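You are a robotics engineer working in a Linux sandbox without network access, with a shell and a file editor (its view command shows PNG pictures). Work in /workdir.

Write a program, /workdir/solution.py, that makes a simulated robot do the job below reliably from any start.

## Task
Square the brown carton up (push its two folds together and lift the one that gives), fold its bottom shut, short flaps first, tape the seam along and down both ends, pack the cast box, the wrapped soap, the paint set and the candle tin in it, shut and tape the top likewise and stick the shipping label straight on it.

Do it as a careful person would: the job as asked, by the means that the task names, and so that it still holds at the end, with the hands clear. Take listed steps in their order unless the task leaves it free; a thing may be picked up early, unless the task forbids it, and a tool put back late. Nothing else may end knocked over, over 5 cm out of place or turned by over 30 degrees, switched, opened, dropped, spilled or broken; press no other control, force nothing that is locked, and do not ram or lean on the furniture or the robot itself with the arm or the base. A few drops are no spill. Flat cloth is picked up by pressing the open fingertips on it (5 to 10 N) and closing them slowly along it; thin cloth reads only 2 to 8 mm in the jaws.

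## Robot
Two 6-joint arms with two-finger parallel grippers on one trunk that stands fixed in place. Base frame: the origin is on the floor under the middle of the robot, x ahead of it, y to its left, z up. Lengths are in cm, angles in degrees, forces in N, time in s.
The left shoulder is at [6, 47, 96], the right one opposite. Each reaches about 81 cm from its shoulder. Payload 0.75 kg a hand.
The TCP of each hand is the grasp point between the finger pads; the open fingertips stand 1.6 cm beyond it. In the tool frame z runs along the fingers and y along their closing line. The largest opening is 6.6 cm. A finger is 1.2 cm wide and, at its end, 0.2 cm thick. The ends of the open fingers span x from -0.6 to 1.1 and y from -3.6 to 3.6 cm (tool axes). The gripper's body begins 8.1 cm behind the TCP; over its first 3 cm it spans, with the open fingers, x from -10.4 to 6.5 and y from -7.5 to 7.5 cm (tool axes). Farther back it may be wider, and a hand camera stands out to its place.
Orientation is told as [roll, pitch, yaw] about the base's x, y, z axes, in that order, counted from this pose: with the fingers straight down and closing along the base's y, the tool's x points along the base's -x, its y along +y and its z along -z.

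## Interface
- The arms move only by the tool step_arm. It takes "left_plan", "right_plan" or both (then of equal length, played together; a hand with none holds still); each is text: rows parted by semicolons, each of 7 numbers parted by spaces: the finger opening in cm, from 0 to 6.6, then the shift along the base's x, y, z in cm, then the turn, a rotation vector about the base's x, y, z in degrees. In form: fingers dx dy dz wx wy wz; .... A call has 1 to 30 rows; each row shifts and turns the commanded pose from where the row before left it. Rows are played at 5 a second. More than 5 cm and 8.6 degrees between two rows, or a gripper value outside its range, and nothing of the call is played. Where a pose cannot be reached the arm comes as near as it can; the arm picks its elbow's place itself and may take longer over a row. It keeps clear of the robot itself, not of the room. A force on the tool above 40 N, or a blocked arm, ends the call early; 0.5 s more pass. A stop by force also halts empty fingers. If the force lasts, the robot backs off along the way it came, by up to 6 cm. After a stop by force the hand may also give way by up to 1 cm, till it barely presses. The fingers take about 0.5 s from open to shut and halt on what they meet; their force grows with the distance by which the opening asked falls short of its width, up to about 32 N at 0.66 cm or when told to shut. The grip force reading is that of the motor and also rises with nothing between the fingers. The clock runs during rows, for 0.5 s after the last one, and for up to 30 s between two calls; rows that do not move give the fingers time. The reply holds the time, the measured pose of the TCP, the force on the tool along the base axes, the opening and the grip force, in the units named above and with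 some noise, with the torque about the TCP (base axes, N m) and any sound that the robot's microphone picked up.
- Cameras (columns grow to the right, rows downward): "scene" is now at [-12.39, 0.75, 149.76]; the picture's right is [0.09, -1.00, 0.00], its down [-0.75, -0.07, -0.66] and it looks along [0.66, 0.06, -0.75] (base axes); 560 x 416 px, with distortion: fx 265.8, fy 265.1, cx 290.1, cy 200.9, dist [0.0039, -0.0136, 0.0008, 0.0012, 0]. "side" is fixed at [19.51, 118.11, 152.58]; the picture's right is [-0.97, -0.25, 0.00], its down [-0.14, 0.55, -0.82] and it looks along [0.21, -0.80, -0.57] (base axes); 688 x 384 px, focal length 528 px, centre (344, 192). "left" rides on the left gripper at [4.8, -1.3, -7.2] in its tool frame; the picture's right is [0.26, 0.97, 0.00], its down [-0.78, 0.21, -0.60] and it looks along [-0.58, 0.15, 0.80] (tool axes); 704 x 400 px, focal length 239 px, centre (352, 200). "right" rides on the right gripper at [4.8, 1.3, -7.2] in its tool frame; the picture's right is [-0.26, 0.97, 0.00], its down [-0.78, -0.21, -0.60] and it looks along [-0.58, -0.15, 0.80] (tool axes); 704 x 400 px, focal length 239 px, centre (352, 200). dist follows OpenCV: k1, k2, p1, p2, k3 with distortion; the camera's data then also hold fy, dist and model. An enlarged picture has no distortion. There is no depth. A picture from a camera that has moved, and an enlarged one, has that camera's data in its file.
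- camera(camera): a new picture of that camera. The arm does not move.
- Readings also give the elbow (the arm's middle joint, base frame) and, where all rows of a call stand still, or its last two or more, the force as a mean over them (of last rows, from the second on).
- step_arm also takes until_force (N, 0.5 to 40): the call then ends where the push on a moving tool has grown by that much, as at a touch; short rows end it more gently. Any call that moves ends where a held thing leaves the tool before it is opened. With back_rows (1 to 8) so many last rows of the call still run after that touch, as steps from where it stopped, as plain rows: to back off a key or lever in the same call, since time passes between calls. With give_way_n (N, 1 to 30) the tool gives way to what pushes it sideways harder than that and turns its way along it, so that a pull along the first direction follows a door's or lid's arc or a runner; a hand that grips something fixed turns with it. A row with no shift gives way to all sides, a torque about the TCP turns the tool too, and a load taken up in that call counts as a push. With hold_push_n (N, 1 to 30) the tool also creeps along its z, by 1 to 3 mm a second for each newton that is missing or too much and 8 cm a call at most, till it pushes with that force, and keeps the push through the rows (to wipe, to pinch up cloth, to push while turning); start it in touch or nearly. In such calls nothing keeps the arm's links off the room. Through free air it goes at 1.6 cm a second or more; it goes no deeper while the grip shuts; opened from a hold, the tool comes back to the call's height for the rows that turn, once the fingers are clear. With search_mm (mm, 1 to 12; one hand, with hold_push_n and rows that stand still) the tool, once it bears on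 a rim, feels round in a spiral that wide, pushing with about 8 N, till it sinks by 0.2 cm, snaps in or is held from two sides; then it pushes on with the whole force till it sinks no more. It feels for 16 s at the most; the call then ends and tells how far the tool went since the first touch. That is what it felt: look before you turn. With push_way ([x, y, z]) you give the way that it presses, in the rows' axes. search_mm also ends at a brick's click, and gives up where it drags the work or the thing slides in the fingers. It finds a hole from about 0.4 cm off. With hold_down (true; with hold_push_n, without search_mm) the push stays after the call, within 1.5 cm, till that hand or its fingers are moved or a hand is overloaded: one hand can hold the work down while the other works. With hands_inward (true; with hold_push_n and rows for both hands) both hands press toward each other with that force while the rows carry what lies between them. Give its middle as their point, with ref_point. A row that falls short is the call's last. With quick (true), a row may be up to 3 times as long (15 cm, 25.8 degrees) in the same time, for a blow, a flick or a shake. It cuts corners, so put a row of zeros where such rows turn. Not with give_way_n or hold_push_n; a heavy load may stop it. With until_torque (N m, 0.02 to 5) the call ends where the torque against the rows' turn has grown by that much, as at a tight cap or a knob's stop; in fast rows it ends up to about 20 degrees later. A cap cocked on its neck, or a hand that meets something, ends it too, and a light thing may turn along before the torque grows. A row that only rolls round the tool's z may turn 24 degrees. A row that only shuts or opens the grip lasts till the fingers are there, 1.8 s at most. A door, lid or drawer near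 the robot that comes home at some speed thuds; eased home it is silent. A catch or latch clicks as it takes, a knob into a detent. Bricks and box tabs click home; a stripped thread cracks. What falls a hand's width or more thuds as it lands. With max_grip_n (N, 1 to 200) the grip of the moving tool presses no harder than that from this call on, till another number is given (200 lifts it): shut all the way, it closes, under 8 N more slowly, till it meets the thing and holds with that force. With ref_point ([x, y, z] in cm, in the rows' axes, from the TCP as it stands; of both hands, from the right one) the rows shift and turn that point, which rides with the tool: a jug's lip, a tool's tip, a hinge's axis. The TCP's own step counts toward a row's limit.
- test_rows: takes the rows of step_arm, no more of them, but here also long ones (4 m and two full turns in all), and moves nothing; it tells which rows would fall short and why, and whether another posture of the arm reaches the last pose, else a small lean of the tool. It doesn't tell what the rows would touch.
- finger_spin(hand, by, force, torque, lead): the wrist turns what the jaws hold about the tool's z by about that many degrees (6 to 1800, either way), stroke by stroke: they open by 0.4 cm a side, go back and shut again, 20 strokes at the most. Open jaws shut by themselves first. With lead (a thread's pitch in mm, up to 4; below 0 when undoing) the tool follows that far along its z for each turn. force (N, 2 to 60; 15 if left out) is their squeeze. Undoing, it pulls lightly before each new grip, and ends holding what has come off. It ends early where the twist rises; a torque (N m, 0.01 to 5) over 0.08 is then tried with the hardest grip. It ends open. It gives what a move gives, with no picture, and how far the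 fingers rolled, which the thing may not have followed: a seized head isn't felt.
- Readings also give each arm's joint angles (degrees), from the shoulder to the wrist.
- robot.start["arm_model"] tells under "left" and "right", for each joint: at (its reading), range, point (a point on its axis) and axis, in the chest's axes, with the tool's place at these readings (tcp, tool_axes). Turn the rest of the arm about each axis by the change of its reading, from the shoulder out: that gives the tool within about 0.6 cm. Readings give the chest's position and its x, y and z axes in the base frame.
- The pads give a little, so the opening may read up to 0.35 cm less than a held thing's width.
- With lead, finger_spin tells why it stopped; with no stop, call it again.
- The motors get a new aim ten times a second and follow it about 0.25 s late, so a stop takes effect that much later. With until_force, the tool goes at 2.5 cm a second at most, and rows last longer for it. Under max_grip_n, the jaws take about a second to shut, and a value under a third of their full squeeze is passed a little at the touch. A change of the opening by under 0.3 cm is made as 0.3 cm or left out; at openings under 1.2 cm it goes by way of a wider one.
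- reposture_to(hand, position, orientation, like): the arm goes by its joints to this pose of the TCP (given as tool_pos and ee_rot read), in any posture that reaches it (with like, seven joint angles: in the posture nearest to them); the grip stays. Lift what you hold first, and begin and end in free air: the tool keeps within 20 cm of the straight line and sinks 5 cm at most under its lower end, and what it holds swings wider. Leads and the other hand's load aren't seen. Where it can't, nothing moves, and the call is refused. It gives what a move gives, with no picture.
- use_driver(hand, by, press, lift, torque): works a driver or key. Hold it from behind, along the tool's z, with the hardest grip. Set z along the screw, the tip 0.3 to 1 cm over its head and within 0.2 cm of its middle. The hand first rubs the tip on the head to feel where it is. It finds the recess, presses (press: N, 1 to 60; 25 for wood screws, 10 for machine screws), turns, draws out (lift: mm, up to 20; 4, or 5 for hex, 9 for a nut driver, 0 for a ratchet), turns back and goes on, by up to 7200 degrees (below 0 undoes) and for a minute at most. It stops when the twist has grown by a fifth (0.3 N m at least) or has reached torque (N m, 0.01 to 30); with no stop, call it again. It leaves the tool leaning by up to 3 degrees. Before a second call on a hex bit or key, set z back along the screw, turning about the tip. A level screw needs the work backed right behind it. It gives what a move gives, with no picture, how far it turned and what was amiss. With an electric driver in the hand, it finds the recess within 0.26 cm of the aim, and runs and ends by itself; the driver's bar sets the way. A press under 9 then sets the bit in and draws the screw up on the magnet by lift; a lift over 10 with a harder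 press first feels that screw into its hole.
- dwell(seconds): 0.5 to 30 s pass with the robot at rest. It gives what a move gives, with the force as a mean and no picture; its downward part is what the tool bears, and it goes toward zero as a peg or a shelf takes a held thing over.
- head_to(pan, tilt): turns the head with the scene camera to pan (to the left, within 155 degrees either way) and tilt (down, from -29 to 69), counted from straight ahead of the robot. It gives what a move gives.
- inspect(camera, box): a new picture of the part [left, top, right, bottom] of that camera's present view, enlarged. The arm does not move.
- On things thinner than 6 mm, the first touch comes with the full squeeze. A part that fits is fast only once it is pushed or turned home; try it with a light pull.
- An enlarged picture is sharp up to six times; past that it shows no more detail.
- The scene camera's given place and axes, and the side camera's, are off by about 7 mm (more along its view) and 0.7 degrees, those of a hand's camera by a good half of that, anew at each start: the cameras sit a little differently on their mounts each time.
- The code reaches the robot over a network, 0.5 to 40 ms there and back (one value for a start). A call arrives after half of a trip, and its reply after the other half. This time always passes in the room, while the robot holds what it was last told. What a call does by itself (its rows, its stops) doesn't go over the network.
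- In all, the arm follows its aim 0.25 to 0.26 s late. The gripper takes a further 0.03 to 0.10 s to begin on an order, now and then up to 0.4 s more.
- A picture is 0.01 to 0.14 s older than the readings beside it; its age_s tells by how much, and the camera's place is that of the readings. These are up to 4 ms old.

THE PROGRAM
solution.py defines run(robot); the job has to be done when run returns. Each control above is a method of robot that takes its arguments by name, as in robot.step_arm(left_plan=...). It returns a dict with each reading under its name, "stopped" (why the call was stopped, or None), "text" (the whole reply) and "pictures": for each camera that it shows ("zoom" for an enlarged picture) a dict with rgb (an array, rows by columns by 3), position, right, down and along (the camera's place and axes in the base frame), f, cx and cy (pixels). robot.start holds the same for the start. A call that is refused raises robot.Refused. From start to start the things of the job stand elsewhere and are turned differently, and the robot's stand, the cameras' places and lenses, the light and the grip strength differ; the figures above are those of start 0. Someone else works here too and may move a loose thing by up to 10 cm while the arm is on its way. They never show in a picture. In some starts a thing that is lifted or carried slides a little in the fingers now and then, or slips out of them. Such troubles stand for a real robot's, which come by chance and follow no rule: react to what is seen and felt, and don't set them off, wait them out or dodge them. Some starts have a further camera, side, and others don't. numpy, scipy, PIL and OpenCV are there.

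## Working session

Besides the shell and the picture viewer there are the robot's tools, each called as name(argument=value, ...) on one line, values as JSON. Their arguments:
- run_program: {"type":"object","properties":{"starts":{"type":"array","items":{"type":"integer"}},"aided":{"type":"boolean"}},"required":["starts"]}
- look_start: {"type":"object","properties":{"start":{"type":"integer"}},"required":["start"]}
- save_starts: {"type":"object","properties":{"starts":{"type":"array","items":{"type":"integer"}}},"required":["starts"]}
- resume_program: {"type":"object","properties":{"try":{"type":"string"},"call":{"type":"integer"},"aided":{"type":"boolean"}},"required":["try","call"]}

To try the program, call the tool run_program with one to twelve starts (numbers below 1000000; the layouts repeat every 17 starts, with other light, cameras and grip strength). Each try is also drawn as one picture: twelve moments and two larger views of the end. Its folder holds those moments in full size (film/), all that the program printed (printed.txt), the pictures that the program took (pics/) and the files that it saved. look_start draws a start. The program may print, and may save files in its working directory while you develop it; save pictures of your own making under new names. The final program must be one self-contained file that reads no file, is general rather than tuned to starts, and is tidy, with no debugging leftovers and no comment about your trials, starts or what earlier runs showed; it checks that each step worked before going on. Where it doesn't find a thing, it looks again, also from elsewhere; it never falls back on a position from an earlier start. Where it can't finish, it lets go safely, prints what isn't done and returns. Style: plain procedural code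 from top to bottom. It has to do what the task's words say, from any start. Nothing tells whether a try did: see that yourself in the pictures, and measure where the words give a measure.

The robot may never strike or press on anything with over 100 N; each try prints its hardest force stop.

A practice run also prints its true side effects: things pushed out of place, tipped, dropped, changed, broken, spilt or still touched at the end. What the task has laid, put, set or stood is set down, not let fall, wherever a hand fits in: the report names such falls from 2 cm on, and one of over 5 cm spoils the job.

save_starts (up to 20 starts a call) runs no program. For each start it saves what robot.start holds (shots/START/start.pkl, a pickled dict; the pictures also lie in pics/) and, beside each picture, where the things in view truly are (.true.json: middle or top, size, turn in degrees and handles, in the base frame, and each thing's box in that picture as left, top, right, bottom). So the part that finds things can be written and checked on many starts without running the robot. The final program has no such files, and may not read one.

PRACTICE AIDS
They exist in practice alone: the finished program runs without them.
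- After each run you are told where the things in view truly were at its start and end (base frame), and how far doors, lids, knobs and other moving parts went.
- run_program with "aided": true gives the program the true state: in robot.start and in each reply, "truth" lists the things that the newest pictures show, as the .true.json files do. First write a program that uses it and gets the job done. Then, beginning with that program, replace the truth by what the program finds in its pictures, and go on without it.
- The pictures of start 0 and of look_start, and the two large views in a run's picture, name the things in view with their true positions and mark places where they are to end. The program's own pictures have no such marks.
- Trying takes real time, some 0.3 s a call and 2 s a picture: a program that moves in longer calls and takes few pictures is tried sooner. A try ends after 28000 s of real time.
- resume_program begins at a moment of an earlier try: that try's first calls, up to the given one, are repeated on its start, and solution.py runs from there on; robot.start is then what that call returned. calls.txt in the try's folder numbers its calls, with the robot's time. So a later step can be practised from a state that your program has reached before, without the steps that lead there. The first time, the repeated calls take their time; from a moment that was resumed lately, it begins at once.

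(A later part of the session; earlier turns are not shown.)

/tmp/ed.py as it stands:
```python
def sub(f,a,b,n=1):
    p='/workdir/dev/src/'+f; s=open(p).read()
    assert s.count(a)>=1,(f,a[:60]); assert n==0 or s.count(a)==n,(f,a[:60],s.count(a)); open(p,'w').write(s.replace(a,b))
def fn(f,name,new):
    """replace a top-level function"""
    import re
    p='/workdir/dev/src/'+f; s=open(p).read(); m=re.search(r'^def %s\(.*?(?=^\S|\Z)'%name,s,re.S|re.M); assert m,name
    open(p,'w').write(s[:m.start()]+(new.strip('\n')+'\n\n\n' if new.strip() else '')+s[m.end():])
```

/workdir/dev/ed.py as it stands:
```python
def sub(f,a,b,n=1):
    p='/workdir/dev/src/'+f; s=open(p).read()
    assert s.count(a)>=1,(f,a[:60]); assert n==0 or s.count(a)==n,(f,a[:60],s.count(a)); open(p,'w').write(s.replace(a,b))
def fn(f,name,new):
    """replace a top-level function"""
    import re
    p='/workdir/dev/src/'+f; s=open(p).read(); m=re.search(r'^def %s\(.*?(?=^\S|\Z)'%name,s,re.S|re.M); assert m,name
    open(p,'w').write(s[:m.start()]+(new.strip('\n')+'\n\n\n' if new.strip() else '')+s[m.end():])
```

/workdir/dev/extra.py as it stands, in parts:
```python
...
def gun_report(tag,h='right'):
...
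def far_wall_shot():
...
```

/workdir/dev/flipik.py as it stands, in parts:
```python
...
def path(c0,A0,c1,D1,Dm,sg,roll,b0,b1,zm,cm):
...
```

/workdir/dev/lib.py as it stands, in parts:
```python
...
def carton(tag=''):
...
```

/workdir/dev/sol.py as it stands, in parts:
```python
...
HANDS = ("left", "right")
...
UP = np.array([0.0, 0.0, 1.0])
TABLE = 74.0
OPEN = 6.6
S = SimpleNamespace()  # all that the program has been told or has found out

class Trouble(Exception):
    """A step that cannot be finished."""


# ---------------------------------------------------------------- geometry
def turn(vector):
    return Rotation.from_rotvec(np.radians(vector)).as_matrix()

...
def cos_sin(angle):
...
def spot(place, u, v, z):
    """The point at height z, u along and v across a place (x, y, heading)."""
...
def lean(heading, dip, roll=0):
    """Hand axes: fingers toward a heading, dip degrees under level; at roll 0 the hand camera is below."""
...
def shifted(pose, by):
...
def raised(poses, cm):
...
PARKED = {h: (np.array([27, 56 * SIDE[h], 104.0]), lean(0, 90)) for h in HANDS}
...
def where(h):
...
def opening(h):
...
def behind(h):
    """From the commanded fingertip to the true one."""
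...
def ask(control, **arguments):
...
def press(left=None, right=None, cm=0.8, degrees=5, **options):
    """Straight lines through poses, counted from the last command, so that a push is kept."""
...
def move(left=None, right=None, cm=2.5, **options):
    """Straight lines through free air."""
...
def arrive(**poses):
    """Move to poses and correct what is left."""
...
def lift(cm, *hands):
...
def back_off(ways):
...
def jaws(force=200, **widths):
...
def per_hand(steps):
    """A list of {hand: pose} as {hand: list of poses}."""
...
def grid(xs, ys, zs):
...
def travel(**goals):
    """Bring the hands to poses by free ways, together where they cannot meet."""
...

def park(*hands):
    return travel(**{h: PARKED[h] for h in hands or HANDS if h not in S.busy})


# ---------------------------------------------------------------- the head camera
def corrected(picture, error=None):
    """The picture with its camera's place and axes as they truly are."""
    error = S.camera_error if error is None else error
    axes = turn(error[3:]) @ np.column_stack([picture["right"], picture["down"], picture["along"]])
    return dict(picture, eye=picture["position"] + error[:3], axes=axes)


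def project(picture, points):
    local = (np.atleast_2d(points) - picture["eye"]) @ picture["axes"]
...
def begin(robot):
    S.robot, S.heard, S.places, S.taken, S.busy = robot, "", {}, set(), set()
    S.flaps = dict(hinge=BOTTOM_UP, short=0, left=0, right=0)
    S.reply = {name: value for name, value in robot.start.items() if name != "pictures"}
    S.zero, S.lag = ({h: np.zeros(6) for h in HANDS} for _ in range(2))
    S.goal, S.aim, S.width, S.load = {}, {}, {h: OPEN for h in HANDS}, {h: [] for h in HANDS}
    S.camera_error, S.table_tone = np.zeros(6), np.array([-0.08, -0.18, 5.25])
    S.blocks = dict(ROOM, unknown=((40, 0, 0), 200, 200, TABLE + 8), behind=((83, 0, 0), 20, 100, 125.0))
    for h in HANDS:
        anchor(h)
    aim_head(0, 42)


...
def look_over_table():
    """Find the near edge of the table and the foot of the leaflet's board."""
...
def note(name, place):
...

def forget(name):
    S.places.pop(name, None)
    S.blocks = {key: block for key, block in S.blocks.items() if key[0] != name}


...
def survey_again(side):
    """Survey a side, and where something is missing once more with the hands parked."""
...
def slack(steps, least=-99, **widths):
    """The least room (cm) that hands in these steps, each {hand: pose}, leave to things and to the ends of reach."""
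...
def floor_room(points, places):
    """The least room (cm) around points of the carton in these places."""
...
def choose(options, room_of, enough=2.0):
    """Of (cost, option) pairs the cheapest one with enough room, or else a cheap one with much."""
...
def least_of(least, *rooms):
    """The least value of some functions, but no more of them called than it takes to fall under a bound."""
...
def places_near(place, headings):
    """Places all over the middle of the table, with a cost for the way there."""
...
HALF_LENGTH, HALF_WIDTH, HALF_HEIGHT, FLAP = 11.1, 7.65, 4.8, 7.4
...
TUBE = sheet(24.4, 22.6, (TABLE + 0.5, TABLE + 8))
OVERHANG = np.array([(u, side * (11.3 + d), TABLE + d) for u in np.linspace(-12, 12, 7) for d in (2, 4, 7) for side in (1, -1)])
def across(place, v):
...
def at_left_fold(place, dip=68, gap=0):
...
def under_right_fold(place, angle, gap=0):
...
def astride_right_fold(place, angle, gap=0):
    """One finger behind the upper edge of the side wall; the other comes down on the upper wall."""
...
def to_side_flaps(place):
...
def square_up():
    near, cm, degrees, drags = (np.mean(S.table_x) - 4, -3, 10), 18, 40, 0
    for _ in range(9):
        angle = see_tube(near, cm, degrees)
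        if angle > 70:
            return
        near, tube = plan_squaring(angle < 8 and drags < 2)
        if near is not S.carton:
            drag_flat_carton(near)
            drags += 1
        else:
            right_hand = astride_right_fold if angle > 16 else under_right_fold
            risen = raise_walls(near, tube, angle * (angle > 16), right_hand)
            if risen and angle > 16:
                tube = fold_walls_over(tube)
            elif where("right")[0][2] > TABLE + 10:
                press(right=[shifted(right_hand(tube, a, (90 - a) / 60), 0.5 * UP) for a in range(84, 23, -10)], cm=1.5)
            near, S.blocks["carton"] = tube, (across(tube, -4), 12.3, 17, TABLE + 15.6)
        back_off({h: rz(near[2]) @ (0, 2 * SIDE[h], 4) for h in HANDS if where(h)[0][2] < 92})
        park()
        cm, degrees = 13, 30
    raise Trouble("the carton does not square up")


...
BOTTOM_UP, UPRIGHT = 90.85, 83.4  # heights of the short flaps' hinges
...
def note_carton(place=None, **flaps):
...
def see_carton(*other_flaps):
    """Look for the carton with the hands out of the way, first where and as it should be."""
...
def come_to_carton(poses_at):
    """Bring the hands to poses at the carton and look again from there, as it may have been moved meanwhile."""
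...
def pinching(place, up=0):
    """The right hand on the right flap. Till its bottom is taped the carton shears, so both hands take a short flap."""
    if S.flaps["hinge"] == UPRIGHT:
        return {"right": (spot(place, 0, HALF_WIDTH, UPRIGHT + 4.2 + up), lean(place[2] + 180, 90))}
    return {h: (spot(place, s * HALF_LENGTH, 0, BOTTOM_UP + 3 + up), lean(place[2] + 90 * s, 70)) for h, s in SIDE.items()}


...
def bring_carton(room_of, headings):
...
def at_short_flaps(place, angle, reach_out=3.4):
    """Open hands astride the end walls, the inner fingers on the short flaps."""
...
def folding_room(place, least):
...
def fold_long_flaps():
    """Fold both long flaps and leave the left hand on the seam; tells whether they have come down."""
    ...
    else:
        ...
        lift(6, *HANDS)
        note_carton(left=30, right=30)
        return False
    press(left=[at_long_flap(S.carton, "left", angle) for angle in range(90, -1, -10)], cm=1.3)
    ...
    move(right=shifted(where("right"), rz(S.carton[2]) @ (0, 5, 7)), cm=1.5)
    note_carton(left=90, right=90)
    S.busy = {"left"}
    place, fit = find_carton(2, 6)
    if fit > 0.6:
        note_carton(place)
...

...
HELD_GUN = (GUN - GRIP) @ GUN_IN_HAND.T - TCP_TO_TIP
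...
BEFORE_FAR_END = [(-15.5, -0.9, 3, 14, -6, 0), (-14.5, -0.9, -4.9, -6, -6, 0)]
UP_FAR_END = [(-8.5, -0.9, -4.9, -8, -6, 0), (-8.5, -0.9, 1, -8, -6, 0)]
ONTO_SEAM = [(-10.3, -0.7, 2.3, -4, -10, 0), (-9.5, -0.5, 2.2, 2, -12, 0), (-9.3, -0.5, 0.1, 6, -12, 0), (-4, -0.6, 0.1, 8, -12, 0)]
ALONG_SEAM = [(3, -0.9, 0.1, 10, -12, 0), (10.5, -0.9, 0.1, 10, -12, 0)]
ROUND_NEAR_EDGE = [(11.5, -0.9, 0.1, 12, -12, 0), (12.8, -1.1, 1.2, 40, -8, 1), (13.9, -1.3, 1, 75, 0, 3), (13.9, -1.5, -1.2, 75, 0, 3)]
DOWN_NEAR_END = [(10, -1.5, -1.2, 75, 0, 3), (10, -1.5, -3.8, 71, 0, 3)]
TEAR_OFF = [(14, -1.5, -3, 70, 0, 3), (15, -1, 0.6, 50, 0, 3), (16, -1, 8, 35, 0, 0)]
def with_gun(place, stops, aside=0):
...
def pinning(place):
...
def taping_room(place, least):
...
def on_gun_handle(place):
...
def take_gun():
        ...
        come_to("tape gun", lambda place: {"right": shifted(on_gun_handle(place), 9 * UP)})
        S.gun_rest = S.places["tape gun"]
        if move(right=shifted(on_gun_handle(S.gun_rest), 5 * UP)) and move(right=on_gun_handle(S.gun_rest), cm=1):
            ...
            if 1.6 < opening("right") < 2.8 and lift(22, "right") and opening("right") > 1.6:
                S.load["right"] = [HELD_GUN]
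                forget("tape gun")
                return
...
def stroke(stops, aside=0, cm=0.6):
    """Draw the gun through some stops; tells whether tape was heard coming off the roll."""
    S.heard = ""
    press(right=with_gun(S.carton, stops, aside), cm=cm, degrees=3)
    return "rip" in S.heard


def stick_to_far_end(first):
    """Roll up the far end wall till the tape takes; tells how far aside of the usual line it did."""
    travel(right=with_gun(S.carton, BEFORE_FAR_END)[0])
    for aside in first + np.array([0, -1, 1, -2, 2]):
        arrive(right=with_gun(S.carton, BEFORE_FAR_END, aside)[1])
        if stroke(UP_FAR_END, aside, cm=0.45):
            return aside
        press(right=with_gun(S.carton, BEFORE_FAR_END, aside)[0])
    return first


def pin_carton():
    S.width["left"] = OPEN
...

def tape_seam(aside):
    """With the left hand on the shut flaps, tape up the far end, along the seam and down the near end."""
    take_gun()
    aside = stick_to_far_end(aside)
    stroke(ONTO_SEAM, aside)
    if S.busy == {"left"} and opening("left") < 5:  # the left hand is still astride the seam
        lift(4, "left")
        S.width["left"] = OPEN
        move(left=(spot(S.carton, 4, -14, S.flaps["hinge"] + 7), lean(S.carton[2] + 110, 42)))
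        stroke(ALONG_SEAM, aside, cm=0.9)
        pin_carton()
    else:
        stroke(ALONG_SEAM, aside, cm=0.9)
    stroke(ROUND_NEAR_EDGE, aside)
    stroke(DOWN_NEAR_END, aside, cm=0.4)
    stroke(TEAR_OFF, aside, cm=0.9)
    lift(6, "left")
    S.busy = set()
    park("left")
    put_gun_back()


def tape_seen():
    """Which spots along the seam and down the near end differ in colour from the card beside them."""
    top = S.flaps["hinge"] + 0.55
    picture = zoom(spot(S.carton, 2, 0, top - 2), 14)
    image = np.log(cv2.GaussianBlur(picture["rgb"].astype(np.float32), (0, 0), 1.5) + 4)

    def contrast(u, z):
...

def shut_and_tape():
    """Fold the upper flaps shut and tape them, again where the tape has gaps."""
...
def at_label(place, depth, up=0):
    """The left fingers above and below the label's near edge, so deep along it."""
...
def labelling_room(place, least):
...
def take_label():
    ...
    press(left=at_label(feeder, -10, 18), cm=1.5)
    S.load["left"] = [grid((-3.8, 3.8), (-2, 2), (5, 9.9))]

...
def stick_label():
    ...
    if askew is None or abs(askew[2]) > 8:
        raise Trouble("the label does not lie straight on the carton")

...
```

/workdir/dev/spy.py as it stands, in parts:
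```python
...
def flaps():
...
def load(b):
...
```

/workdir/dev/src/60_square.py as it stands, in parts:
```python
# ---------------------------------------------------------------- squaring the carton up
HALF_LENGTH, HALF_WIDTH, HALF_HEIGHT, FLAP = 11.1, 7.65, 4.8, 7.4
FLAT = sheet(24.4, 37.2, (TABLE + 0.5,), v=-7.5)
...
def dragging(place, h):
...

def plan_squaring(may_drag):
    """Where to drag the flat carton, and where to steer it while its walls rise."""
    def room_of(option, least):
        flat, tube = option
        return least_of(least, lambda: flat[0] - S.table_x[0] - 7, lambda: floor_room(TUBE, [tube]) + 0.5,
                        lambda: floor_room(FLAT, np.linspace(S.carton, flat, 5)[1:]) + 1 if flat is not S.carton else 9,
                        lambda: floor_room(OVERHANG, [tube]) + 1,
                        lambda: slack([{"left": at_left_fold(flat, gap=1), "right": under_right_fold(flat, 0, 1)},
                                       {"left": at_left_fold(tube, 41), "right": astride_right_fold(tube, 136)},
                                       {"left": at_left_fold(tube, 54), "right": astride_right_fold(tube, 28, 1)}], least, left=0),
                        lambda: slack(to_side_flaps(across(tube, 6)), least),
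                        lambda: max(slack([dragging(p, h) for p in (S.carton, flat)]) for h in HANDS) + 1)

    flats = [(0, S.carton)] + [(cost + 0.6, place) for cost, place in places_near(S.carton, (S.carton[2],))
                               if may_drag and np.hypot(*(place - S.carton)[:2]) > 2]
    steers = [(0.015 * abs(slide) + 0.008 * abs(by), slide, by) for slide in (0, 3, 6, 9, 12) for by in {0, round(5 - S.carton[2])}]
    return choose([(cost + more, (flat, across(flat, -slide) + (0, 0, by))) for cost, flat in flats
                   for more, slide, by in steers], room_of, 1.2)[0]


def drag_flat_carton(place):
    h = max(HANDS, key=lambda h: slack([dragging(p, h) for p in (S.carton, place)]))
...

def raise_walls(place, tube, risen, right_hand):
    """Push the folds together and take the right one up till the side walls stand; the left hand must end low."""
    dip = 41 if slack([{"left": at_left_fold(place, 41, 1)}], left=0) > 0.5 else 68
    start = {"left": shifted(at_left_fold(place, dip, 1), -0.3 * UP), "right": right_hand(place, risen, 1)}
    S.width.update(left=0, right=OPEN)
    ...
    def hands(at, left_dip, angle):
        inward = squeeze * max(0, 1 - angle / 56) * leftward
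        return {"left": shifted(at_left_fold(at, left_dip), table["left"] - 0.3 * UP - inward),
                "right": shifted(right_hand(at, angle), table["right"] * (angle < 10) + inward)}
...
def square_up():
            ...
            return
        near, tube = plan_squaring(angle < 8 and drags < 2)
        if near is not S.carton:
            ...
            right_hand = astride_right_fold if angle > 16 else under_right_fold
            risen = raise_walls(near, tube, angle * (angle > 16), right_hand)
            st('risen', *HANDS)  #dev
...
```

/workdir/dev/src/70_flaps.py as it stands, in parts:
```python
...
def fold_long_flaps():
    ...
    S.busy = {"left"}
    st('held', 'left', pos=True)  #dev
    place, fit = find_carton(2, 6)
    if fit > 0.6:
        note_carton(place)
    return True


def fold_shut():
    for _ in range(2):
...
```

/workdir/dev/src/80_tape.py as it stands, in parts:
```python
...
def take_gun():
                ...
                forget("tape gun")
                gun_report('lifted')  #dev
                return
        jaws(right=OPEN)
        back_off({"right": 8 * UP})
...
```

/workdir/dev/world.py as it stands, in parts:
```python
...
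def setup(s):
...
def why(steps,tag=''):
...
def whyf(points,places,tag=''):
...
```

View /workdir/v/a.png

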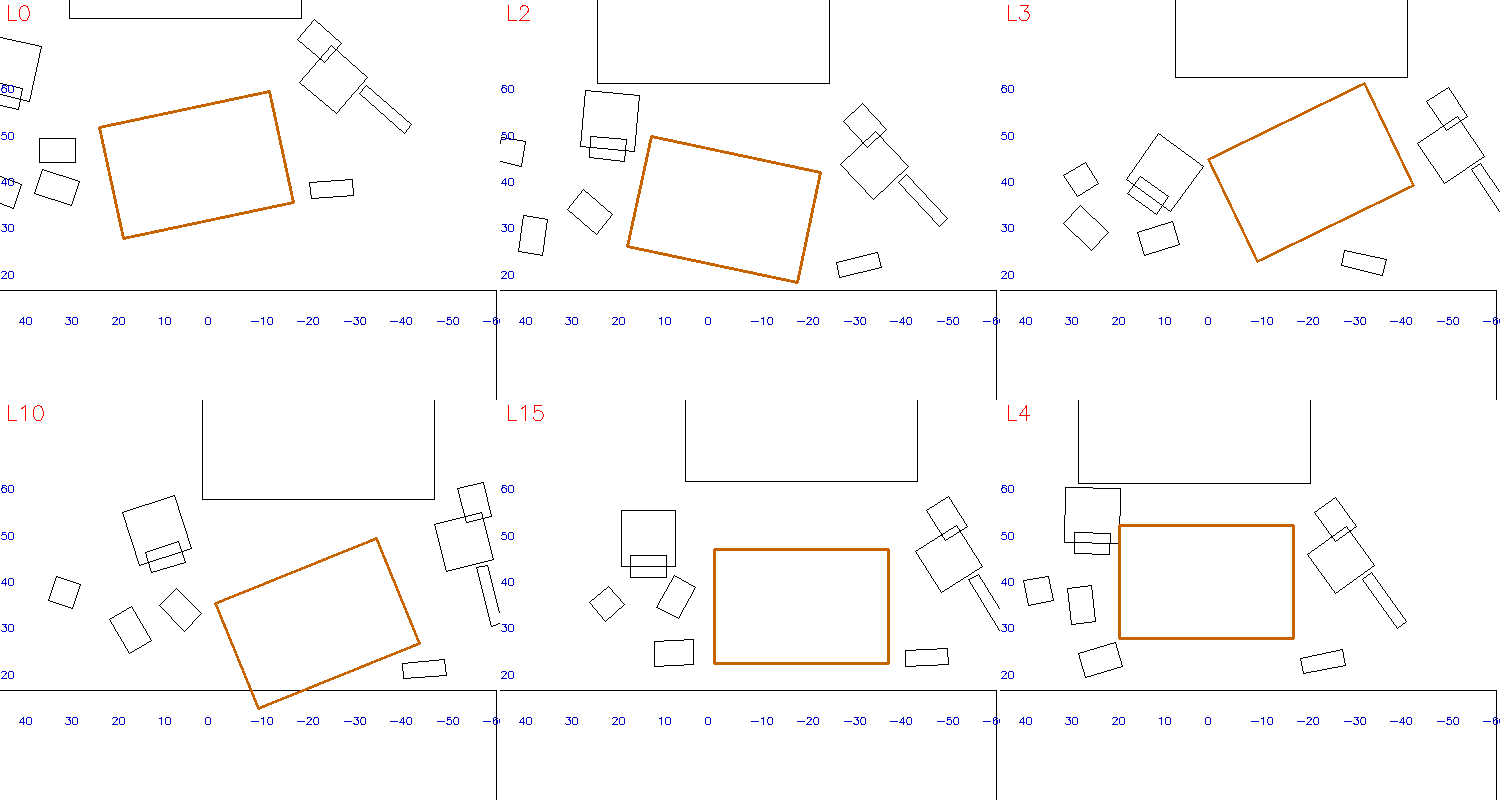

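```bash
cd /workdir && cat > /tmp/q.py <<'E'
import sys; sys.path.insert(0,'/workdir/dev')
from world import *
for s,opts in ((3,((9,-21),(12,-21),(9,-10),(9,0))),(2,((9,0),(6,0),(6,12),(9,12)))):
  setup(s); flat=S.carton
  for slide,by in opts:
    tube=across(flat,-slide)+(0,0,by); print(s,slide,by,tube)
    why([{"left": at_left_fold(flat, gap=1), "right": under_right_fold(flat, 0, 1)}]*(slide==9 and by in(-21,12))+[{"left": at_left_fold(tube, 41), "right": astride_right_fold(tube, 136)},{"left": at_left_fold(tube, 54), "right": astride_right_fold(tube, 28, 1)}])
    why(to_side_flaps(across(tube,6)),'side'); whyf(TUBE,[tube],'tube'); whyf(OVERHANG,[tube],'over')
E
python3 /tmp/q.py
```

```text
3 9 -21 [ 43.4 -23.4   5. ]
      0 left reach 20  ('feeder', 0) -0.3
      0 right reach 21  ('tape gun', 0) -0.6
      1 left reach 0 [ 48.  70.  44.  54.  40. -79.] ('feeder', 0) 0.1
      2 left reach -9 [ 50.  79.  19.  28.  57. -52.] ('feeder', 0) 1.1
      2 right reach 40  ('tape gun', 0) -0.1
     tube {}
     over {}
3 12 -21 [ 44.8 -26.1   5. ]
      0 left reach -16 [ 49.  86.  11.  41.  51. -61.] ('feeder', 0) 1.5
      1 left reach -13 [ 51.  82.  11.  26.  60. -49.] ('feeder', 0) 2.5
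      1 right reach 37  ('tape gun', 0) -0.1
     side 0 left reach 3 [ 85.  62.  34. -58.  87.  95.] deck 6.8
     side 0 right reach 5 [ 62. -16. 161. -96.  46. 138.] deck 6.8
     side 1 left reach 4 [ 84.  63.  36. -58.  84.  98.] deck 4.1
     side 1 right reach 4 [  59.   -6.  162. -109.   47.  153.] deck 4.1
     side 2 left reach 4 [ 81.  66.  36. -59.  81.  98.] deck 3.6
     tube {}
     over {('tape gun', 0): 1.5}
3 9 -10 [ 43.4 -23.4  16. ]
      0 left reach 4 [ 50.  66.  52.  58.  37. -83.] ('feeder', 0) -0.4
      1 left reach -0 [ 52.  70.  36.  30.  48. -55.] ('feeder', 0) 0.3
      1 right reach 31  ('tape gun', 0) -0.1
     side 0 left reach -12 [ 89.  73.  11. -58. 105.  93.] deck 6.8
     side 0 right reach 1 [  52.  -21.  165. -117.   34.  142.] deck 6.8
     side 1 left reach -11 [ 88.  76.  11. -58. 103.  95.] deck 4.1
     side 1 right reach 1 [  50.   -9.  165. -133.   40.  160.] deck 4.1
     side 2 left reach -8 [ 85.  78.  11. -58. 100.  95.] deck 1.9
     side 2 right reach 5 [  44.    2.  161. -145.   44.  169.] deck 3.7
     tube {}
     over {}
3 9 0 [ 43.4 -23.4  26. ]
      0 left reach 6  ('feeder', 0) 0.8
      1 left reach 3 [ 54.  67.  43.  31.  45. -56.] ('feeder', 0) 1.8
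     side 0 left reach -37 [ 89.  74.  11. -57. 114. 100.] deck 6.8
     side 0 right reach -3 [  25.  -23.  166.  177.   22. -178.] deck 6.8
     side 1 left reach -35 [ 89.  76.  11. -56. 112. 101.] deck 4.1
     side 1 right reach -4 [  25.  -10.  167.  178.   34. -179.] deck 4.8
     side 2 left reach -30 [ 86.  78.  11. -56. 109. 102.] deck 1.9
     side 2 right reach -5 [  25.    2.  162.  179.   42. -180.] deck 5.0
     tube {}
     over {('leaflet', 0): 1.0}
2 9 0 [ 34.5  -4.8 -12. ]
      0 left reach 24  ('feeder', 1) 1.2
     tube {}
     over {'deck': 1.5}
2 6 0 [ 35.2  -1.9 -12. ]
      0 left reach 25  ('feeder', 0) -0.9
      1 left reach 29  ('feeder', 0) 0.6
     tube {}
     over {('feeder', 0): 1.6}
2 6 12 [35.2 -1.9  0. ]
      0 left reach 30  ('feeder', 1) 0.8
      1 left reach 20  ('feeder', 1) 1.0
     tube {}
     over {('feeder', 0): 0.3, ('feeder', 1): 1.6}
2 9 12 [34.5 -4.8  0. ]
      0 left reach 29  ('feeder', 1) -1.4
      1 left reach 28  ('cast box', 0) 1.1
     tube {}
     over {}
```

```bash
cd /workdir && python3 - <<'E'
import sys; sys.path.insert(0,'/workdir/dev')
from ed import *
fn('60_square.py','at_left_fold','''
def at_left_fold(place, u, dip=68, gap=0):
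    return spot(place, u, 11.4 + gap, TABLE + 0.6 * cos_sin(dip)[0]), lean(min(place[2] - 90, -92), dip)
''')
fn('60_square.py','plan_squaring','''
def plan_squaring(may_drag):
    """Where to drag the flat carton, where to steer it while its walls rise, and where along its fold the left hand goes."""
    def room_of(option, least):
        flat, tube, u = option
        return least_of(least, lambda: flat[0] - S.table_x[0] - 7, lambda: floor_room(TUBE, [tube]) + 0.5,
                        lambda: 2 * floor_room(FLAT, np.linspace(S.carton, flat, 5)[2:]) + 1 if flat is not S.carton else 9,
                        lambda: floor_room(OVERHANG, [tube]) + 1,
                        lambda: slack([{"left": at_left_fold(flat, u, gap=1), "right": under_right_fold(flat, 0, 1)},
                                       {"left": at_left_fold(tube, u, 41), "right": astride_right_fold(tube, 136)},
                                       {"left": at_left_fold(tube, u, 54), "right": astride_right_fold(tube, 28, 1)}], least, left=0),
                        lambda: slack(to_side_flaps(across(tube, 6)), least),
                        lambda: max(slack([dragging(p, h) for p in (S.carton, flat)]) for h in HANDS) + 1)

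    flats = [(0, S.carton)] + [(cost + 0.6, place) for cost, place in places_near(S.carton, (S.carton[2],))
                               if may_drag and np.hypot(*(place - S.carton)[:2]) > 2]
    steers = [(0.015 * abs(slide) + 0.008 * abs(by) + 0.03 * abs(u - 1), slide, by, u) for slide in (0, 3, 6, 9, 12)
              for by in {0, round(5 - S.carton[2])} for u in (1, -2, 3)]
    return choose([(cost + more, (flat, across(flat, -slide) + (0, 0, by), u)) for cost, flat in flats
                   for more, slide, by, u in steers], room_of, 1.2)[0]
''')
sub('60_square.py','def raise_walls(place, tube, risen','def raise_walls(place, tube, u, risen')
sub('60_square.py','at_left_fold(place, 41, 1)','at_left_fold(place, u, 41, 1)')
sub('60_square.py','at_left_fold(place, dip, 1)','at_left_fold(place, u, dip, 1)')
sub('60_square.py','at_left_fold(at, left_dip)','at_left_fold(at, u, left_dip)')
sub('60_square.py','near, tube = plan_squaring','near, tube, u = plan_squaring')
sub('60_square.py','raise_walls(near, tube, angle','raise_walls(near, tube, u, angle')
E
./build >/dev/null; cat > /tmp/p1b.py <<'E'
import sys; sys.path.insert(0,'/workdir/dev')
from world import *
for s in range(17):
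    setup(s); t0=time.time(); c=S.carton
    flat,tube,u=plan_squaring(True); r=ROOMS[-1]
    print(s,c,'|',flat-c,tube,u,'%.1f'%r,'t %.1f'%(time.time()-t0))
    if r<0.7: why([{"left": at_left_fold(flat,u, gap=1), "right": under_right_fold(flat, 0, 1)},{"left": at_left_fold(tube,u, 41), "right": astride_right_fold(tube, 136)},{"left": at_left_fold(tube,u, 54), "right": astride_right_fold(tube, 28, 1)}])
E
python3 /tmp/p1b.py
```

```text
0 [42.9 10.  12. ] | [0. 0. 0.] [45.4 -1.7 12. ] 1 1.2 t 0.3
1 [ 32.7 -12.4  29. ] | [4.8 7.9 0. ] [40.4 -9.7 29. ] 1 1.1 t 4.6
2 [ 36.4   4.  -12. ] | [ 1.1 -4.   0. ] [ 36.3  -5.9 -12. ] -2 0.9 t 6.3
3 [ 39.5 -15.3  26. ] | [-6.5  4.8  0. ] [ 38.3 -21.3   5. ] -2 0.4 t 12.6
      0 left reach 17  deck 0.8
      0 right reach 31  ('tape gun', 0) 0.4
      1 left reach 15  ('feeder', 0) 1.2
      2 right reach 48  ('tape gun', 0) 1.5
4 [40.8  8.   0. ] | [-9.3 -2.   0. ] [31.5  0.   0. ] 1 0.9 t 7.1
5 [35.5 -2.5  0. ] | [0. 0. 0.] [35.5 -5.5  0. ] 1 1.0 t 0.3
6 [35.5 -2.5  0. ] | [0. 0. 0.] [ 35.5 -11.5   0. ] 1 1.0 t 0.3
7 [31.8 -5.5 -4. ] | [1.2 5.5 0. ] [32.6 -6.  -4. ] 1 1.2 t 1.0
8 [36.1 -4.5 -7. ] | [0. 0. 0.] [35.7 -7.5 -7. ] 1 1.2 t 0.3
9 [32.2 -0.5 12. ] | [0. 0. 0.] [32.8 -3.4  5. ] 1 1.2 t 0.3
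10 [ 29.  -16.5  22. ] | [1. 3. 0.] [ 33.4 -21.8   5. ] 1 1.2 t 1.6
11 [36.7  6.3  4. ] | [0. 0. 0.] [36.7  6.3  4. ] 1 1.2 t 0.2
12 [35.4 -4.7 20. ] | [0. 0. 0.] [ 37.5 -10.3  20. ] 1 1.1 t 0.3
13 [35.5 -2.5  0. ] | [0. 0. 0.] [35.5 -5.5  0. ] 1 1.0 t 0.3
14 [31.1  1.4  1. ] | [0. 0. 0.] [ 31.3 -10.6   1. ] -2 0.9 t 0.3
15 [ 35.5 -12.5   0. ] | [0. 0. 0.] [ 35.5 -21.5   0. ] 1 1.0 t 0.4
16 [35.8  2.5 26. ] | [0. 0. 0.] [39.7 -5.6 26. ] 3 1.1 t 0.3
```

```bash
cd /workdir && grep -h ' 130 \|creased\| long \| held \|pinned' runs/07[3-9]_*/log.txt runs/080_*/log.txt | cut -c1-170; python3 dev/hs.py 078_start147 112 140 r | cut -c1-120
```

```text
 86 130 l e(-0.1,0.1,-0.0) F(6,-8,1) r e(-0.6,0.1,0.4) F(-9,-7,2) lbf=128 rbf=125 lw=87 rw=87 | (31.0,-10.5,86.4) -21 90
 88   ! crease_short_flaps<fold_shut row 1 (left hand): the held thing left the tool; the command 
 90 creased l e(-0.2,-0.3,0.3) F(-1,3,3) w1.0 r e(0.2,-0.1,-0.1) F(-6,-5,0) w1.1 lbf=167 rbf=166 lw=92 rw=92 | (32.1,-10.9,86.4) -21 90
 99 long l(35.6,-2.3,91.7) e(-0.0,-0.3,1.4) F(3,-2,12) r(34.7,-4.6,91.5) e(0.2,0.4,1.3) F(2,1,12) fbf=91 kbf=91 lbf=98 rbf=97 lw=91 rw=91 | (32.2,-10.6,86.4) -20 90
103 held l(27.9,-0.8,91.5) e(-0.1,0.0,1.5) F(-2,-2,14) w3.2 fbf=91 kbf=90 lbf=98 rbf=104 lw=91 rw=91 | (32.2,-10.6,86.4) -20 90
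127 pinned l e(-0.3,0.2,-0.0) F(1,-2,6) fbf=66 kbf=41 lbf=98 lw=91 | (37.4,13.1,86.4) -66 90
125 pinned l e(-0.5,-0.4,1.4) F(2,-2,15) fbf=54 kbf=90 lbf=98 rbf=97 lw=87 rw=87 | (33.0,-8.5,86.4) -44 90
126 pinned l e(-0.4,-0.6,1.5) F(3,-2,14) fbf=91 kbf=90 lbf=98 rbf=102 lw=91 rw=91 | (32.1,-10.9,86.4) -20 90
126 pinned l e(-0.3,-0.4,1.4) F(2,-3,15) fbf=91 kbf=90 lbf=98 rbf=104 lw=91 rw=91 | (32.1,-10.8,86.4) -20 90
251 130 l e(0.3,0.1,0.4) F(6,-4,4) r e(-0.4,0.0,0.4) F(-8,-7,4) fbf=90 kbf=90 lbf=90 rbf=90 ltf=127 rtf=123 lw=90 rw=90 | (31.4,-10.3,79.0) 165 90
254   ! crease_short_flaps<fold_shut row 1 (right hand): the held thing left the tool; the comman 
255 creased l e(-0.0,-0.0,-0.0) F(-1,1,-0) w1.1 r e(0.0,-0.0,0.0) F(-1,-2,0) w1.1 fbf=90 kbf=90 lbf=90 rbf=90 ltf=166 rtf=165 lw=90 rw=90 | (31.4,-10.4,79.0) 164 90
264 long l(34.8,-1.5,83.2) e(0.0,-0.1,0.4) F(1,-3,6) r(34.0,-4.4,83.2) e(0.2,0.2,0.4) F(-2,-5,13) fbf=90 kbf=90 lbf=90 ktf=75 ltf=97 rtf=97 lw=90 | (33.4,-3.7,79.0) 166 9
268 held l(27.4,-0.3,83.3) e(0.3,0.5,0.7) F(2,1,5) w3.2 fbf=90 kbf=90 rbf=90 ftf=-6 ktf=17 ltf=97 rtf=102 rw=90 | (33.6,-3.5,78.9) 174 84
251 130 l e(0.3,0.0,0.5) F(5,-3,4) r e(-0.4,0.0,0.3) F(-10,-8,4) fbf=90 kbf=90 lbf=90 rbf=90 ltf=128 rtf=122 lw=90 rw=90 | (31.4,-10.3,79.0) 165 90
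255 creased l e(0.2,0.0,0.5) F(7,-8,1) w3.0 r e(-0.3,0.1,-0.1) F(-9,-7,-0) w1.0 fbf=90 kbf=90 lbf=90 rbf=90 ltf=168 rtf=138 lw=90 rw=90 | (31.1,-10.1,79.0) 164 90
264 long l(35.0,-1.6,84.2) e(0.3,-0.2,1.4) F(1,-2,14) r(34.2,-4.0,84.1) e(0.4,0.5,1.3) F(-1,-1,16) fbf=90 kbf=90 lbf=90 ftf=91 ktf=90 ltf=98 rtf=94 lw=89 rw=89 | (31.9,-9
268 held l(27.1,-0.8,84.2) e(0.0,-0.0,1.5) F(-2,0,17) w3.2 fbf=90 kbf=90 rbf=90 ftf=91 ktf=90 ltf=99 rtf=95 lw=89 rw=89 | (31.9,-9.5,79.0) 164 90
293 pinned l e(-0.1,-0.3,1.5) F(0,1,16) fbf=90 kbf=90 lbf=90 ftf=91 ktf=90 ltf=99 rtf=94 lw=89 | (31.9,-9.6,79.0) 164 90
112 travel<stick_t r(49.0,-6.9,112.1) e(0.0,0.3,-0.9) r(-4,3,0) F(-7,-6,-8) q(39,18,0,63,14,58,-42) fbf=91 kbf=90 lbf=98
113 arrive<stick_t r(54.2,-9.6,104.2) e(0.2,-0.5,-0.1) r(-1,-1,-1) F(-10,-5,-7) q(28,28,0,64,38,59,-55) fbf=91 kbf=90 lb
114 arrive<stick_t r(54.1,-9.0,104.3) e(0.1,0.0,0.0) r(0,0,-0) F(-10,-6,-8) q(28,29,0,62,39,60,-55) fbf=91 kbf=90 lbf=98
115 stroke<stick_t r(49.8,-7.6,103.4) e(0.8,-0.4,-0.7) r(-1,-2,1) F(15,5,-3) q(32,22,0,74,39,55,-56) fbf=91 kbf=90 lbf=9
116 stroke<stick_t r(49.8,-7.2,110.0) e(0.8,-0.0,-0.0) r(-0,-2,0) F(-3,-6,-7) q(32,22,0,62,36,64,-47) fbf=91 kbf=90 lbf=
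117 stroke<tape_se r(49.4,-8.3,110.9) e(0.4,0.4,-0.7) r(-0,1,-0) F(11,6,-0) q(31,18,0,68,38,60,-50) fbf=91 kbf=90 lbf=98
118 stroke<tape_se r(46.2,-8.0,111.6) e(0.1,0.6,-0.3) r(0,1,1) F(9,6,-0) q(35,10,0,80,36,50,-54) fbf=91 kbf=90 lbf=98 rb
119 stroke<tape_se r(44.7,-7.7,111.7) e(-0.1,0.5,1.7) r(2,-1,0) F(6,4,7) q(38,6,0,87,34,42,-55) fbf=91 kbf=90 lbf=98 rbf
120 stroke<tape_se r(39.2,-5.7,111.7) e(-0.1,0.3,1.7) r(1,-2,1) F(6,4,6) q(47,-0,0,94,24,35,-45) fbf=91 kbf=90 lbf=98 rb
121 lift<tape_seam fbf=91 kbf=90 lbf=98 rbf=104 lw=91 | (32.2,-10.6,86.4) -20 90
122 tape_seam<driv fbf=91 kbf=90 lbf=98 rbf=104 lw=91 rw=91 | (32.2,-10.6,86.4) -20 90
123 stroke<tape_se r(31.9,-2.6,111.7) e(-0.3,0.4,1.7) r(1,-2,1) F(4,4,5) q(60,-4,0,99,1,30,-19) fbf=91 kbf=90 lbf=98 rbf
124 stroke<tape_se r(25.0,-0.0,111.7) e(-0.2,0.4,1.7) r(1,-2,1) F(2,3,2) q(73,-5,0,100,-20,31,7) fbf=91 kbf=90 lbf=98 rb
125 tape_seam<driv fbf=91 kbf=90 lbf=98 rbf=104 lw=91 rw=91 | (32.2,-10.6,86.4) -20 90
126 tape_seam<driv fbf=91 kbf=90 lbf=98 rbf=104 lw=91 rw=91 | (32.1,-10.8,86.4) -20 90
127 stroke<tape_se r(23.2,0.9,111.1) e(-0.4,0.7,1.1) r(1,-1,1) F(-1,-3,-3) q(77,-4,0,100,-29,33,16) fbf=91 kbf=90 lbf=98
128 stroke<tape_se r(14.8,5.5,109.3) e(-0.6,0.5,0.5) r(-0,-0,2) F(2,-8,-6) q(99,11,0,88,-64,60,34) fbf=91 kbf=90 lbf=98 
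129 stroke<tape_se r(7.6,9.8,100.5) e(-0.4,0.2,0.2) r(-1,1,2) F(4,-9,-5) q(111,36,0,76,-83,80,28) fbf=91 kbf=90 lbf=98 r
130 stroke<tape_se r(8.2,9.8,98.2) e(-0.3,0.1,0.3) r(-2,-0,2) F(-1,2,-2) q(110,39,0,77,-84,79,31) fbf=91 kbf=90 lbf=98 r
131 stroke<tape_se r(9.8,9.1,97.3) e(-1.5,0.5,-0.6) r(-1,1,3) F(-8,12,-6) q(109,36,0,83,-86,76,35) fbf=91 kbf=90 lbf=98 
132 stroke<tape_se r(10.1,9.0,95.5) e(-1.2,0.3,0.4) r(-1,1,3) F(-6,3,-1) q(108,38,0,84,-87,76,38) fbf=91 kbf=90 lbf=98 r
133 stroke<tape_se r(7.3,10.3,96.4) e(-0.4,0.3,0.3) r(-1,-0,2) F(3,-8,-4) q(111,40,0,76,-83,78,33) fbf=91 kbf=90 lbf=98 
134 stroke<tape_se r(10.5,9.2,105.6) e(-0.4,0.7,-0.6) r(-2,-1,2) F(-0,0,-8) q(105,25,0,74,-64,70,24) fbf=91 kbf=90 lbf=9
135 stroke<tape_se r(13.3,9.2,112.7) e(-0.4,1.1,-0.7) r(-1,-1,2) F(-0,0,-8) q(100,23,0,59,-52,75,13) fbf=91 kbf=90 lbf=9
136 lift<tape_seam fbf=91 kbf=90 lbf=98 rbf=102 lw=91 rw=91 | (32.2,-10.9,86.4) -20 90
137 travel<park fbf=91 kbf=90 lbf=98 rbf=102 lw=91 | (32.2,-10.9,86.4) -20 90
138 travel<put_gun r(36.6,-28.2,113.2) e(0.4,-0.4,1.4) r(-3,0,-1) F(5,6,-0) q(49,-5,0,84,-30,96,76) fbf=91 kbf=90 lbf=98
139 travel<put_gun r(39.5,-41.5,98.1) e(-0.4,-0.9,1.6) r(-0,4,-0) F(0,-1,-2) q(10,-0,0,102,-1,83,168) fbf=91 kbf=90 lbf=
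140 put_gun_back<t r(39.1,-41.3,76.8) e(-0.8,-0.7,1.9) r(-0,3,-1) F(0,0,0) q(10,21,0,121,-1,43,168) fbf=91 kbf=90 rbf=10
```

```bash
cd /workdir && python3 - <<'E'
import pickle,glob,re
seen=set()
for f in glob.glob('runs/0[78]*/hist.pkl'):
    for e in pickle.load(open(f,'rb')):
        s=e['r'].get('stopped')
        if s:
            k=re.sub(r'\d+|left|right','',s)[:70]
            if k not in seen: seen.add(k); print(f[5:17],e['n'],e['who'],repr(s))
E
```

```text
079_start147 156 turn_over<drive 'stopped in row 3 (right hand): the force on the tool passed its limit at 42 N (the readings are from after the stop); the commanded pose is now the measured one'
079_start147 254 crease_short_flaps<fold_shut 'stopped in row 1 (right hand): the held thing left the tool; the commanded pose is now the measured one'
081_start174 118 fold_long_flaps<fold_shut 'stopped in row 17 (left hand): the arm was blocked (hand on something outside); the commanded pose is now the measured one'
081_start171 153 stroke<tape_seam 'stopped in row 18 (right hand): the arm was blocked; the commanded pose is now the measured one'
```

```bash
cd /workdir && python3 - <<'E'
import sys; sys.path.insert(0,'/workdir/dev')
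from ed import *
sub('60_square.py','def plan_squaring(may_drag):','def plan_squaring(risen, right_hand, may_drag):')
sub('60_square.py','"right": under_right_fold(flat, 0, 1)},','"right": right_hand(flat, risen, 1)},')
sub('60_square.py','''        near, tube, u = plan_squaring(angle < 8 and drags < 2)''','''        risen, right_hand = (angle, astride_right_fold) if angle > 16 else (0, under_right_fold)
        near, tube, u = plan_squaring(risen, right_hand, angle < 8 and drags < 2)''')
sub('60_square.py','''            right_hand = astride_right_fold if angle > 16 else under_right_fold
            risen = raise_walls(near, tube, u, angle * (angle > 16), right_hand)
            st('risen', *HANDS)  #dev
            if risen and angle > 16:''','''            standing = raise_walls(near, tube, u, risen, right_hand)
            st('risen', *HANDS)  #dev
            if standing and risen:''')
sub('70_flaps.py','''"""The right hand on the right flap. Till its bottom is taped the carton shears, so both hands take a short flap."""
    if S.flaps["hinge"] == UPRIGHT:
        return {"right": (spot(place, 0, HALF_WIDTH, UPRIGHT + 4.2 + up), lean(place[2] + 180, 90))}''','''"""The right hand on the right flap; but a carton that is open at both ends shears, and takes a hand on each short flap."""
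    if S.flaps["hinge"] == UPRIGHT or S.flaps["short"] > 80:
        return {"right": (spot(place, 0, HALF_WIDTH, S.flaps["hinge"] + 4.2 + up), lean(place[2] + 180, 90))}''')
fn('70_flaps.py','crease_short_flaps','''
def crease_short_flaps(first):
    """Fold both short flaps in from an angle and pinch them against the end walls, so that they stay down."""
    S.width.update(left=OPEN, right=OPEN)
    come_to_carton(lambda place: raised(at_short_flaps(place, first), 6))
    swept = (move(**at_short_flaps(S.carton, first), cm=1.5)
             and press(**per_hand([at_short_flaps(S.carton, angle) for angle in range(first + 10, 131, 10)]), cm=1.1)
             and max(np.linalg.norm(behind(h)) for h in HANDS) < 1.5)
    st('130')  #dev
    if swept:
        for width, reach_out in ((4.5, 2.6), (2.6, 2.8), (1, 3.0)):
            S.width.update(left=width, right=width)
            press(**raised(at_short_flaps(S.carton, 130, reach_out), -0.5), cm=0.2, max_grip_n=20)
        ask("dwell", seconds=3)
        st('creased')  #dev
        S.width.update(left=OPEN, right=OPEN)
        press(**raised(at_short_flaps(S.carton, 130, 1.8), -0.3), cm=0.3, max_grip_n=200)
    move(**raised(at_short_flaps(S.carton, 130, 1.8), 14), cm=1.8)
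    note_carton(short=95 if swept else 40)
    return swept
''')
sub('70_flaps.py','''        note_carton(left=30, right=30)
        return False''','''        note_carton(short=70, left=10, right=10)
        return False''')
sub('70_flaps.py','''    note_carton(left=90, right=90)
    S.busy = {"left"}
    st('held', 'left', pos=True)  #dev
''','''    st('held', 'left', pos=True)  #dev
    if where("left")[0][2] > S.flaps["hinge"] + 1.9:
        back_off({"left": 9 * UP})
        note_carton(left=50, right=50)
        return False
    note_carton(left=90, right=90)
    S.busy = {"left"}
''')
fn('70_flaps.py','fold_shut','''
def fold_shut(room_of):
    for first in (-20, -40, -40, -40):
        if max(S.flaps["left"], S.flaps["right"]) < 30:
            bring_carton(room_of, range(145, 176, 5))
        if (S.flaps["short"] > 80 or crease_short_flaps(first)) and fold_long_flaps():
            return
        see_carton({"short": 0}, {"left": 0, "right": 0}, {"left": 50, "right": 50})
    raise Trouble("the flaps do not fold shut")
''')
sub('10_base.py','''class Trouble(Exception):
    """A step that cannot be finished."""
''','''class Trouble(Exception):
    """A step that cannot be finished."""


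class Snag(Trouble):
    """The tape gun has caught on something."""
''')
sub('10_base.py','''def park(*hands):
    return travel(**{h: PARKED[h] for h in hands or HANDS if h not in S.busy})
''','''def park(*hands):
    return travel(**{h: PARKED[h] for h in hands or HANDS if h not in S.busy})


def put_back(h):
    """Set what a hand holds down where it was taken."""
    hold, height = S.taken_from[h]
    travel(**{h: shifted(hold, height * UP)})
    press(**{h: hold}, cm=1.6)
    jaws(**{h: OPEN})
    S.load[h] = []
    move(**{h: shifted(hold, 9 * UP)})
''')
sub('20_camera.py','S.goal, S.aim, S.width, S.load = {}, {},','S.goal, S.aim, S.taken_from, S.doubts = {}, {}, {}, []\n    S.width, S.load =')
sub('80_tape.py','''                S.load["right"] = [HELD_GUN]
''','''                S.load["right"], S.taken_from["right"] = [HELD_GUN], (shifted(on_gun_handle(rest), 0.5 * UP), 22)
''')
sub('80_tape.py','''                gun_report('lifted')  #dev
                return
''','''                gun_report('lifted')  #dev
                return rest
''')
fn('80_tape.py','put_gun_back','')
sub('80_tape.py','S.gun_rest','rest',0)
sub('80_tape.py','''    press(right=with_gun(S.carton, stops, aside), cm=cm, degrees=3)
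    gun_report(str(stops[-1]))  #dev
''','''    drawn = press(right=with_gun(S.carton, stops, aside), cm=cm, degrees=3)
    gun_report(str(stops[-1]))  #dev
    if not drawn or np.linalg.norm(behind("right")) > 3.2:
        raise Snag
''')
fn('80_tape.py','stick_to_far_end','''
def stick_to_far_end(first):
    """Roll up the far end wall till the tape takes; tells whether it did, and how far aside of the usual line."""
    travel(right=with_gun(S.carton, BEFORE_FAR_END)[0])
    for aside in first + np.array([0, -1, 1, -2, 2]):
        arrive(right=with_gun(S.carton, BEFORE_FAR_END, aside)[1])
        gun_report('pre')  #dev
        if stroke(UP_FAR_END, aside, cm=0.45):
            return True, aside
        press(right=with_gun(S.carton, BEFORE_FAR_END, aside)[0])
    return False, first
''')
fn('80_tape.py','tape_seam','''
def tape_seam(aside):
    """With the left hand on the shut flaps, tape from the far end to the near one; tells whether the far end took it."""
    rest, stuck = take_gun(), False
    try:
        stuck, aside = stick_to_far_end(aside)
        stroke(ONTO_SEAM, aside)
        astride = opening("left") < 5
        if astride:
            lift(4, "left")
            S.width["left"] = OPEN
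            move(left=(spot(S.carton, 4, -14, S.flaps["hinge"] + 7), lean(S.carton[2] + 110, 42)))
        stroke(ALONG_SEAM, aside, cm=0.9)
        if astride:
            pin_carton()
        stroke(ROUND_NEAR_EDGE, aside)
        stroke(DOWN_NEAR_END, aside, cm=0.4)
        stroke(TEAR_OFF, aside, cm=0.9)
    except Snag:
        log('SNAG')  #dev
        back_off({"right": 10 * UP})
    lift(6, "left")
    S.busy = set()
    park("left")
    put_back("right")
    note("tape gun", rest)
    return stuck
''')
fn('80_tape.py','shut_and_tape','''
def shut_and_tape(room_of):
    """Fold the upper flaps shut and tape them, again where the tape has gaps."""
    far = False
    for aside in (0, -0.6, 0.6):
        if S.flaps["left"] == S.flaps["right"] == 90:
            S.width["left"] = OPEN
            come_to_carton(lambda place: {"left": shifted(pinning(place), 7 * UP)})
            pin_carton()
            S.busy = {"left"}
        else:
            fold_shut(room_of)
        far = tape_seam(aside) or far
        see_carton({"left": 50}, {"right": 50}, {"left": 50, "right": 50})
        along, down = tape_seen()
        far_wall_shot()  #dev
        if S.flaps["left"] == S.flaps["right"] == 90 and far and all(along + down):
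            return
    if min(S.flaps["left"], S.flaps["right"]) < 90:
        raise Trouble("the tape does not hold the flaps")
    S.doubts.append("the tape may have gaps")
''')
sub('85_pack.py','''                forget(name)
                return''','''                S.taken_from[h] = hold, 9
                forget(name)
                return''')
sub('90_label.py','''    S.load["left"] = [grid((-3.8, 3.8), (-2, 2), (5, 9.9))]''','''    S.load["left"], S.taken_from["left"] = [grid((-3.8, 3.8), (-2, 2), (5, 9.9))], (at_label(feeder, 1.5, 0.5), 14)''')
sub('90_label.py','raise Trouble("the label does not lie straight on the carton")','S.doubts.append("the label may not lie straight on the carton")')
open('/workdir/dev/src/99.py','w').write('''# ---------------------------------------------------------------- the job
def look_around():
    del S.blocks["unknown"], S.blocks["behind"]
    look_over_table()
    for side in (1, -1):
        survey_again(side)


def closing_room(place, least):
    return least_of(least, lambda: folding_room(place, least), lambda: taping_room(place, least))


def finishing_room(place, least):
    return least_of(least, lambda: labelling_room(place, least), lambda: closing_room(place, least))


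def let_go():
    """Set down what the hands hold and take them out of the way."""
    S.busy = set()
    for h in HANDS:
        try:
            if S.load[h]:
                put_back(h)
            jaws(**{h: OPEN})
            back_off({h: 5 * UP})
            park(h)
        except (Trouble, S.robot.Refused):
            print("The %s hand stays where it is." % h)


STEPS = [("matching arms and camera", calibrate), ("finding the things", look_around), ("squaring the carton up", square_up),
         ("standing it on end", stand_on_end), ("shutting and taping the bottom", lambda: shut_and_tape(closing_room)),
         ("turning it over", turn_over), ("packing", pack), ("shutting and taping the top", lambda: shut_and_tape(finishing_room)),
         ("sticking the label on", stick_label)]


def run(robot):
    begin(robot)
    for i, (_, step) in enumerate(STEPS):
        try:
            step()
        except (Trouble, robot.Refused, ValueError, cv2.error) as trouble:
            print("Stopped: %s. Not done: %s." % (trouble, ", ".join(words for words, _ in STEPS[i:])))
            let_go()
            return
    print("Finished" + "".join(", but " + doubt for doubt in S.doubts) + ".")
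''')
E
./build; python3 -m pyflakes dev/sol.py 2>/dev/null | head; python3 - <<'E'
import ast,builtins
src=open('/workdir/dev/sol.py').read(); t=ast.parse(src)
defs={n.id for n in ast.walk(t) if isinstance(n,ast.Name) and isinstance(n.ctx,ast.Store)}|{n.name for n in ast.walk(t) if isinstance(n,(ast.FunctionDef,ast.ClassDef))}|{a.arg for a in ast.walk(t) if isinstance(a,ast.arg)}|{(a.asname or a.name) for n in ast.walk(t) if isinstance(n,(ast.Import,ast.ImportFrom)) for a in n.names}|{n.name for n in ast.walk(t) if isinstance(n,ast.ExceptHandler)}
used={n.id for n in ast.walk(t) if isinstance(n,ast.Name) and isinstance(n.ctx,ast.Load)}
print('undefined',used-defs-set(dir(builtins))); print('unused',defs-used)
E
cat > dev/lint.py <<'E'
import ast,builtins
src=open('/workdir/dev/sol.py').read(); t=ast.parse(src)
defs={n.id for n in ast.walk(t) if isinstance(n,ast.Name) and isinstance(n.ctx,ast.Store)}|{n.name for n in ast.walk(t) if isinstance(n,(ast.FunctionDef,ast.ClassDef))}|{a.arg for a in ast.walk(t) if isinstance(a,ast.arg)}|{(a.asname or a.name) for n in ast.walk(t) if isinstance(n,(ast.Import,ast.ImportFrom)) for a in n.names}|{n.name for n in ast.walk(t) if isinstance(n,ast.ExceptHandler)}
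used={n.id for n in ast.walk(t) if isinstance(n,ast.Name) and isinstance(n.ctx,ast.Load)}
print('undefined',used-defs-set(dir(builtins)),'unused',defs-used-{'_',None,'run'})
E
```

```text
undefined set()
unused {None, 'binary_fill_holes', '_', 'HALF_HEIGHT', 'run'}
```

```bash
cd /workdir && sed -i '/binary_fill_holes/d' dev/src/10_base.py && sed -i 's/HALF_LENGTH, HALF_WIDTH, HALF_HEIGHT, FLAP = 11.1, 7.65, 4.8, 7.4/HALF_LENGTH, HALF_WIDTH, FLAP = 11.1, 7.65, 7.4/' dev/src/60_square.py && ./build && python3 dev/lint.py
```

```text
undefined set() unused set()
```

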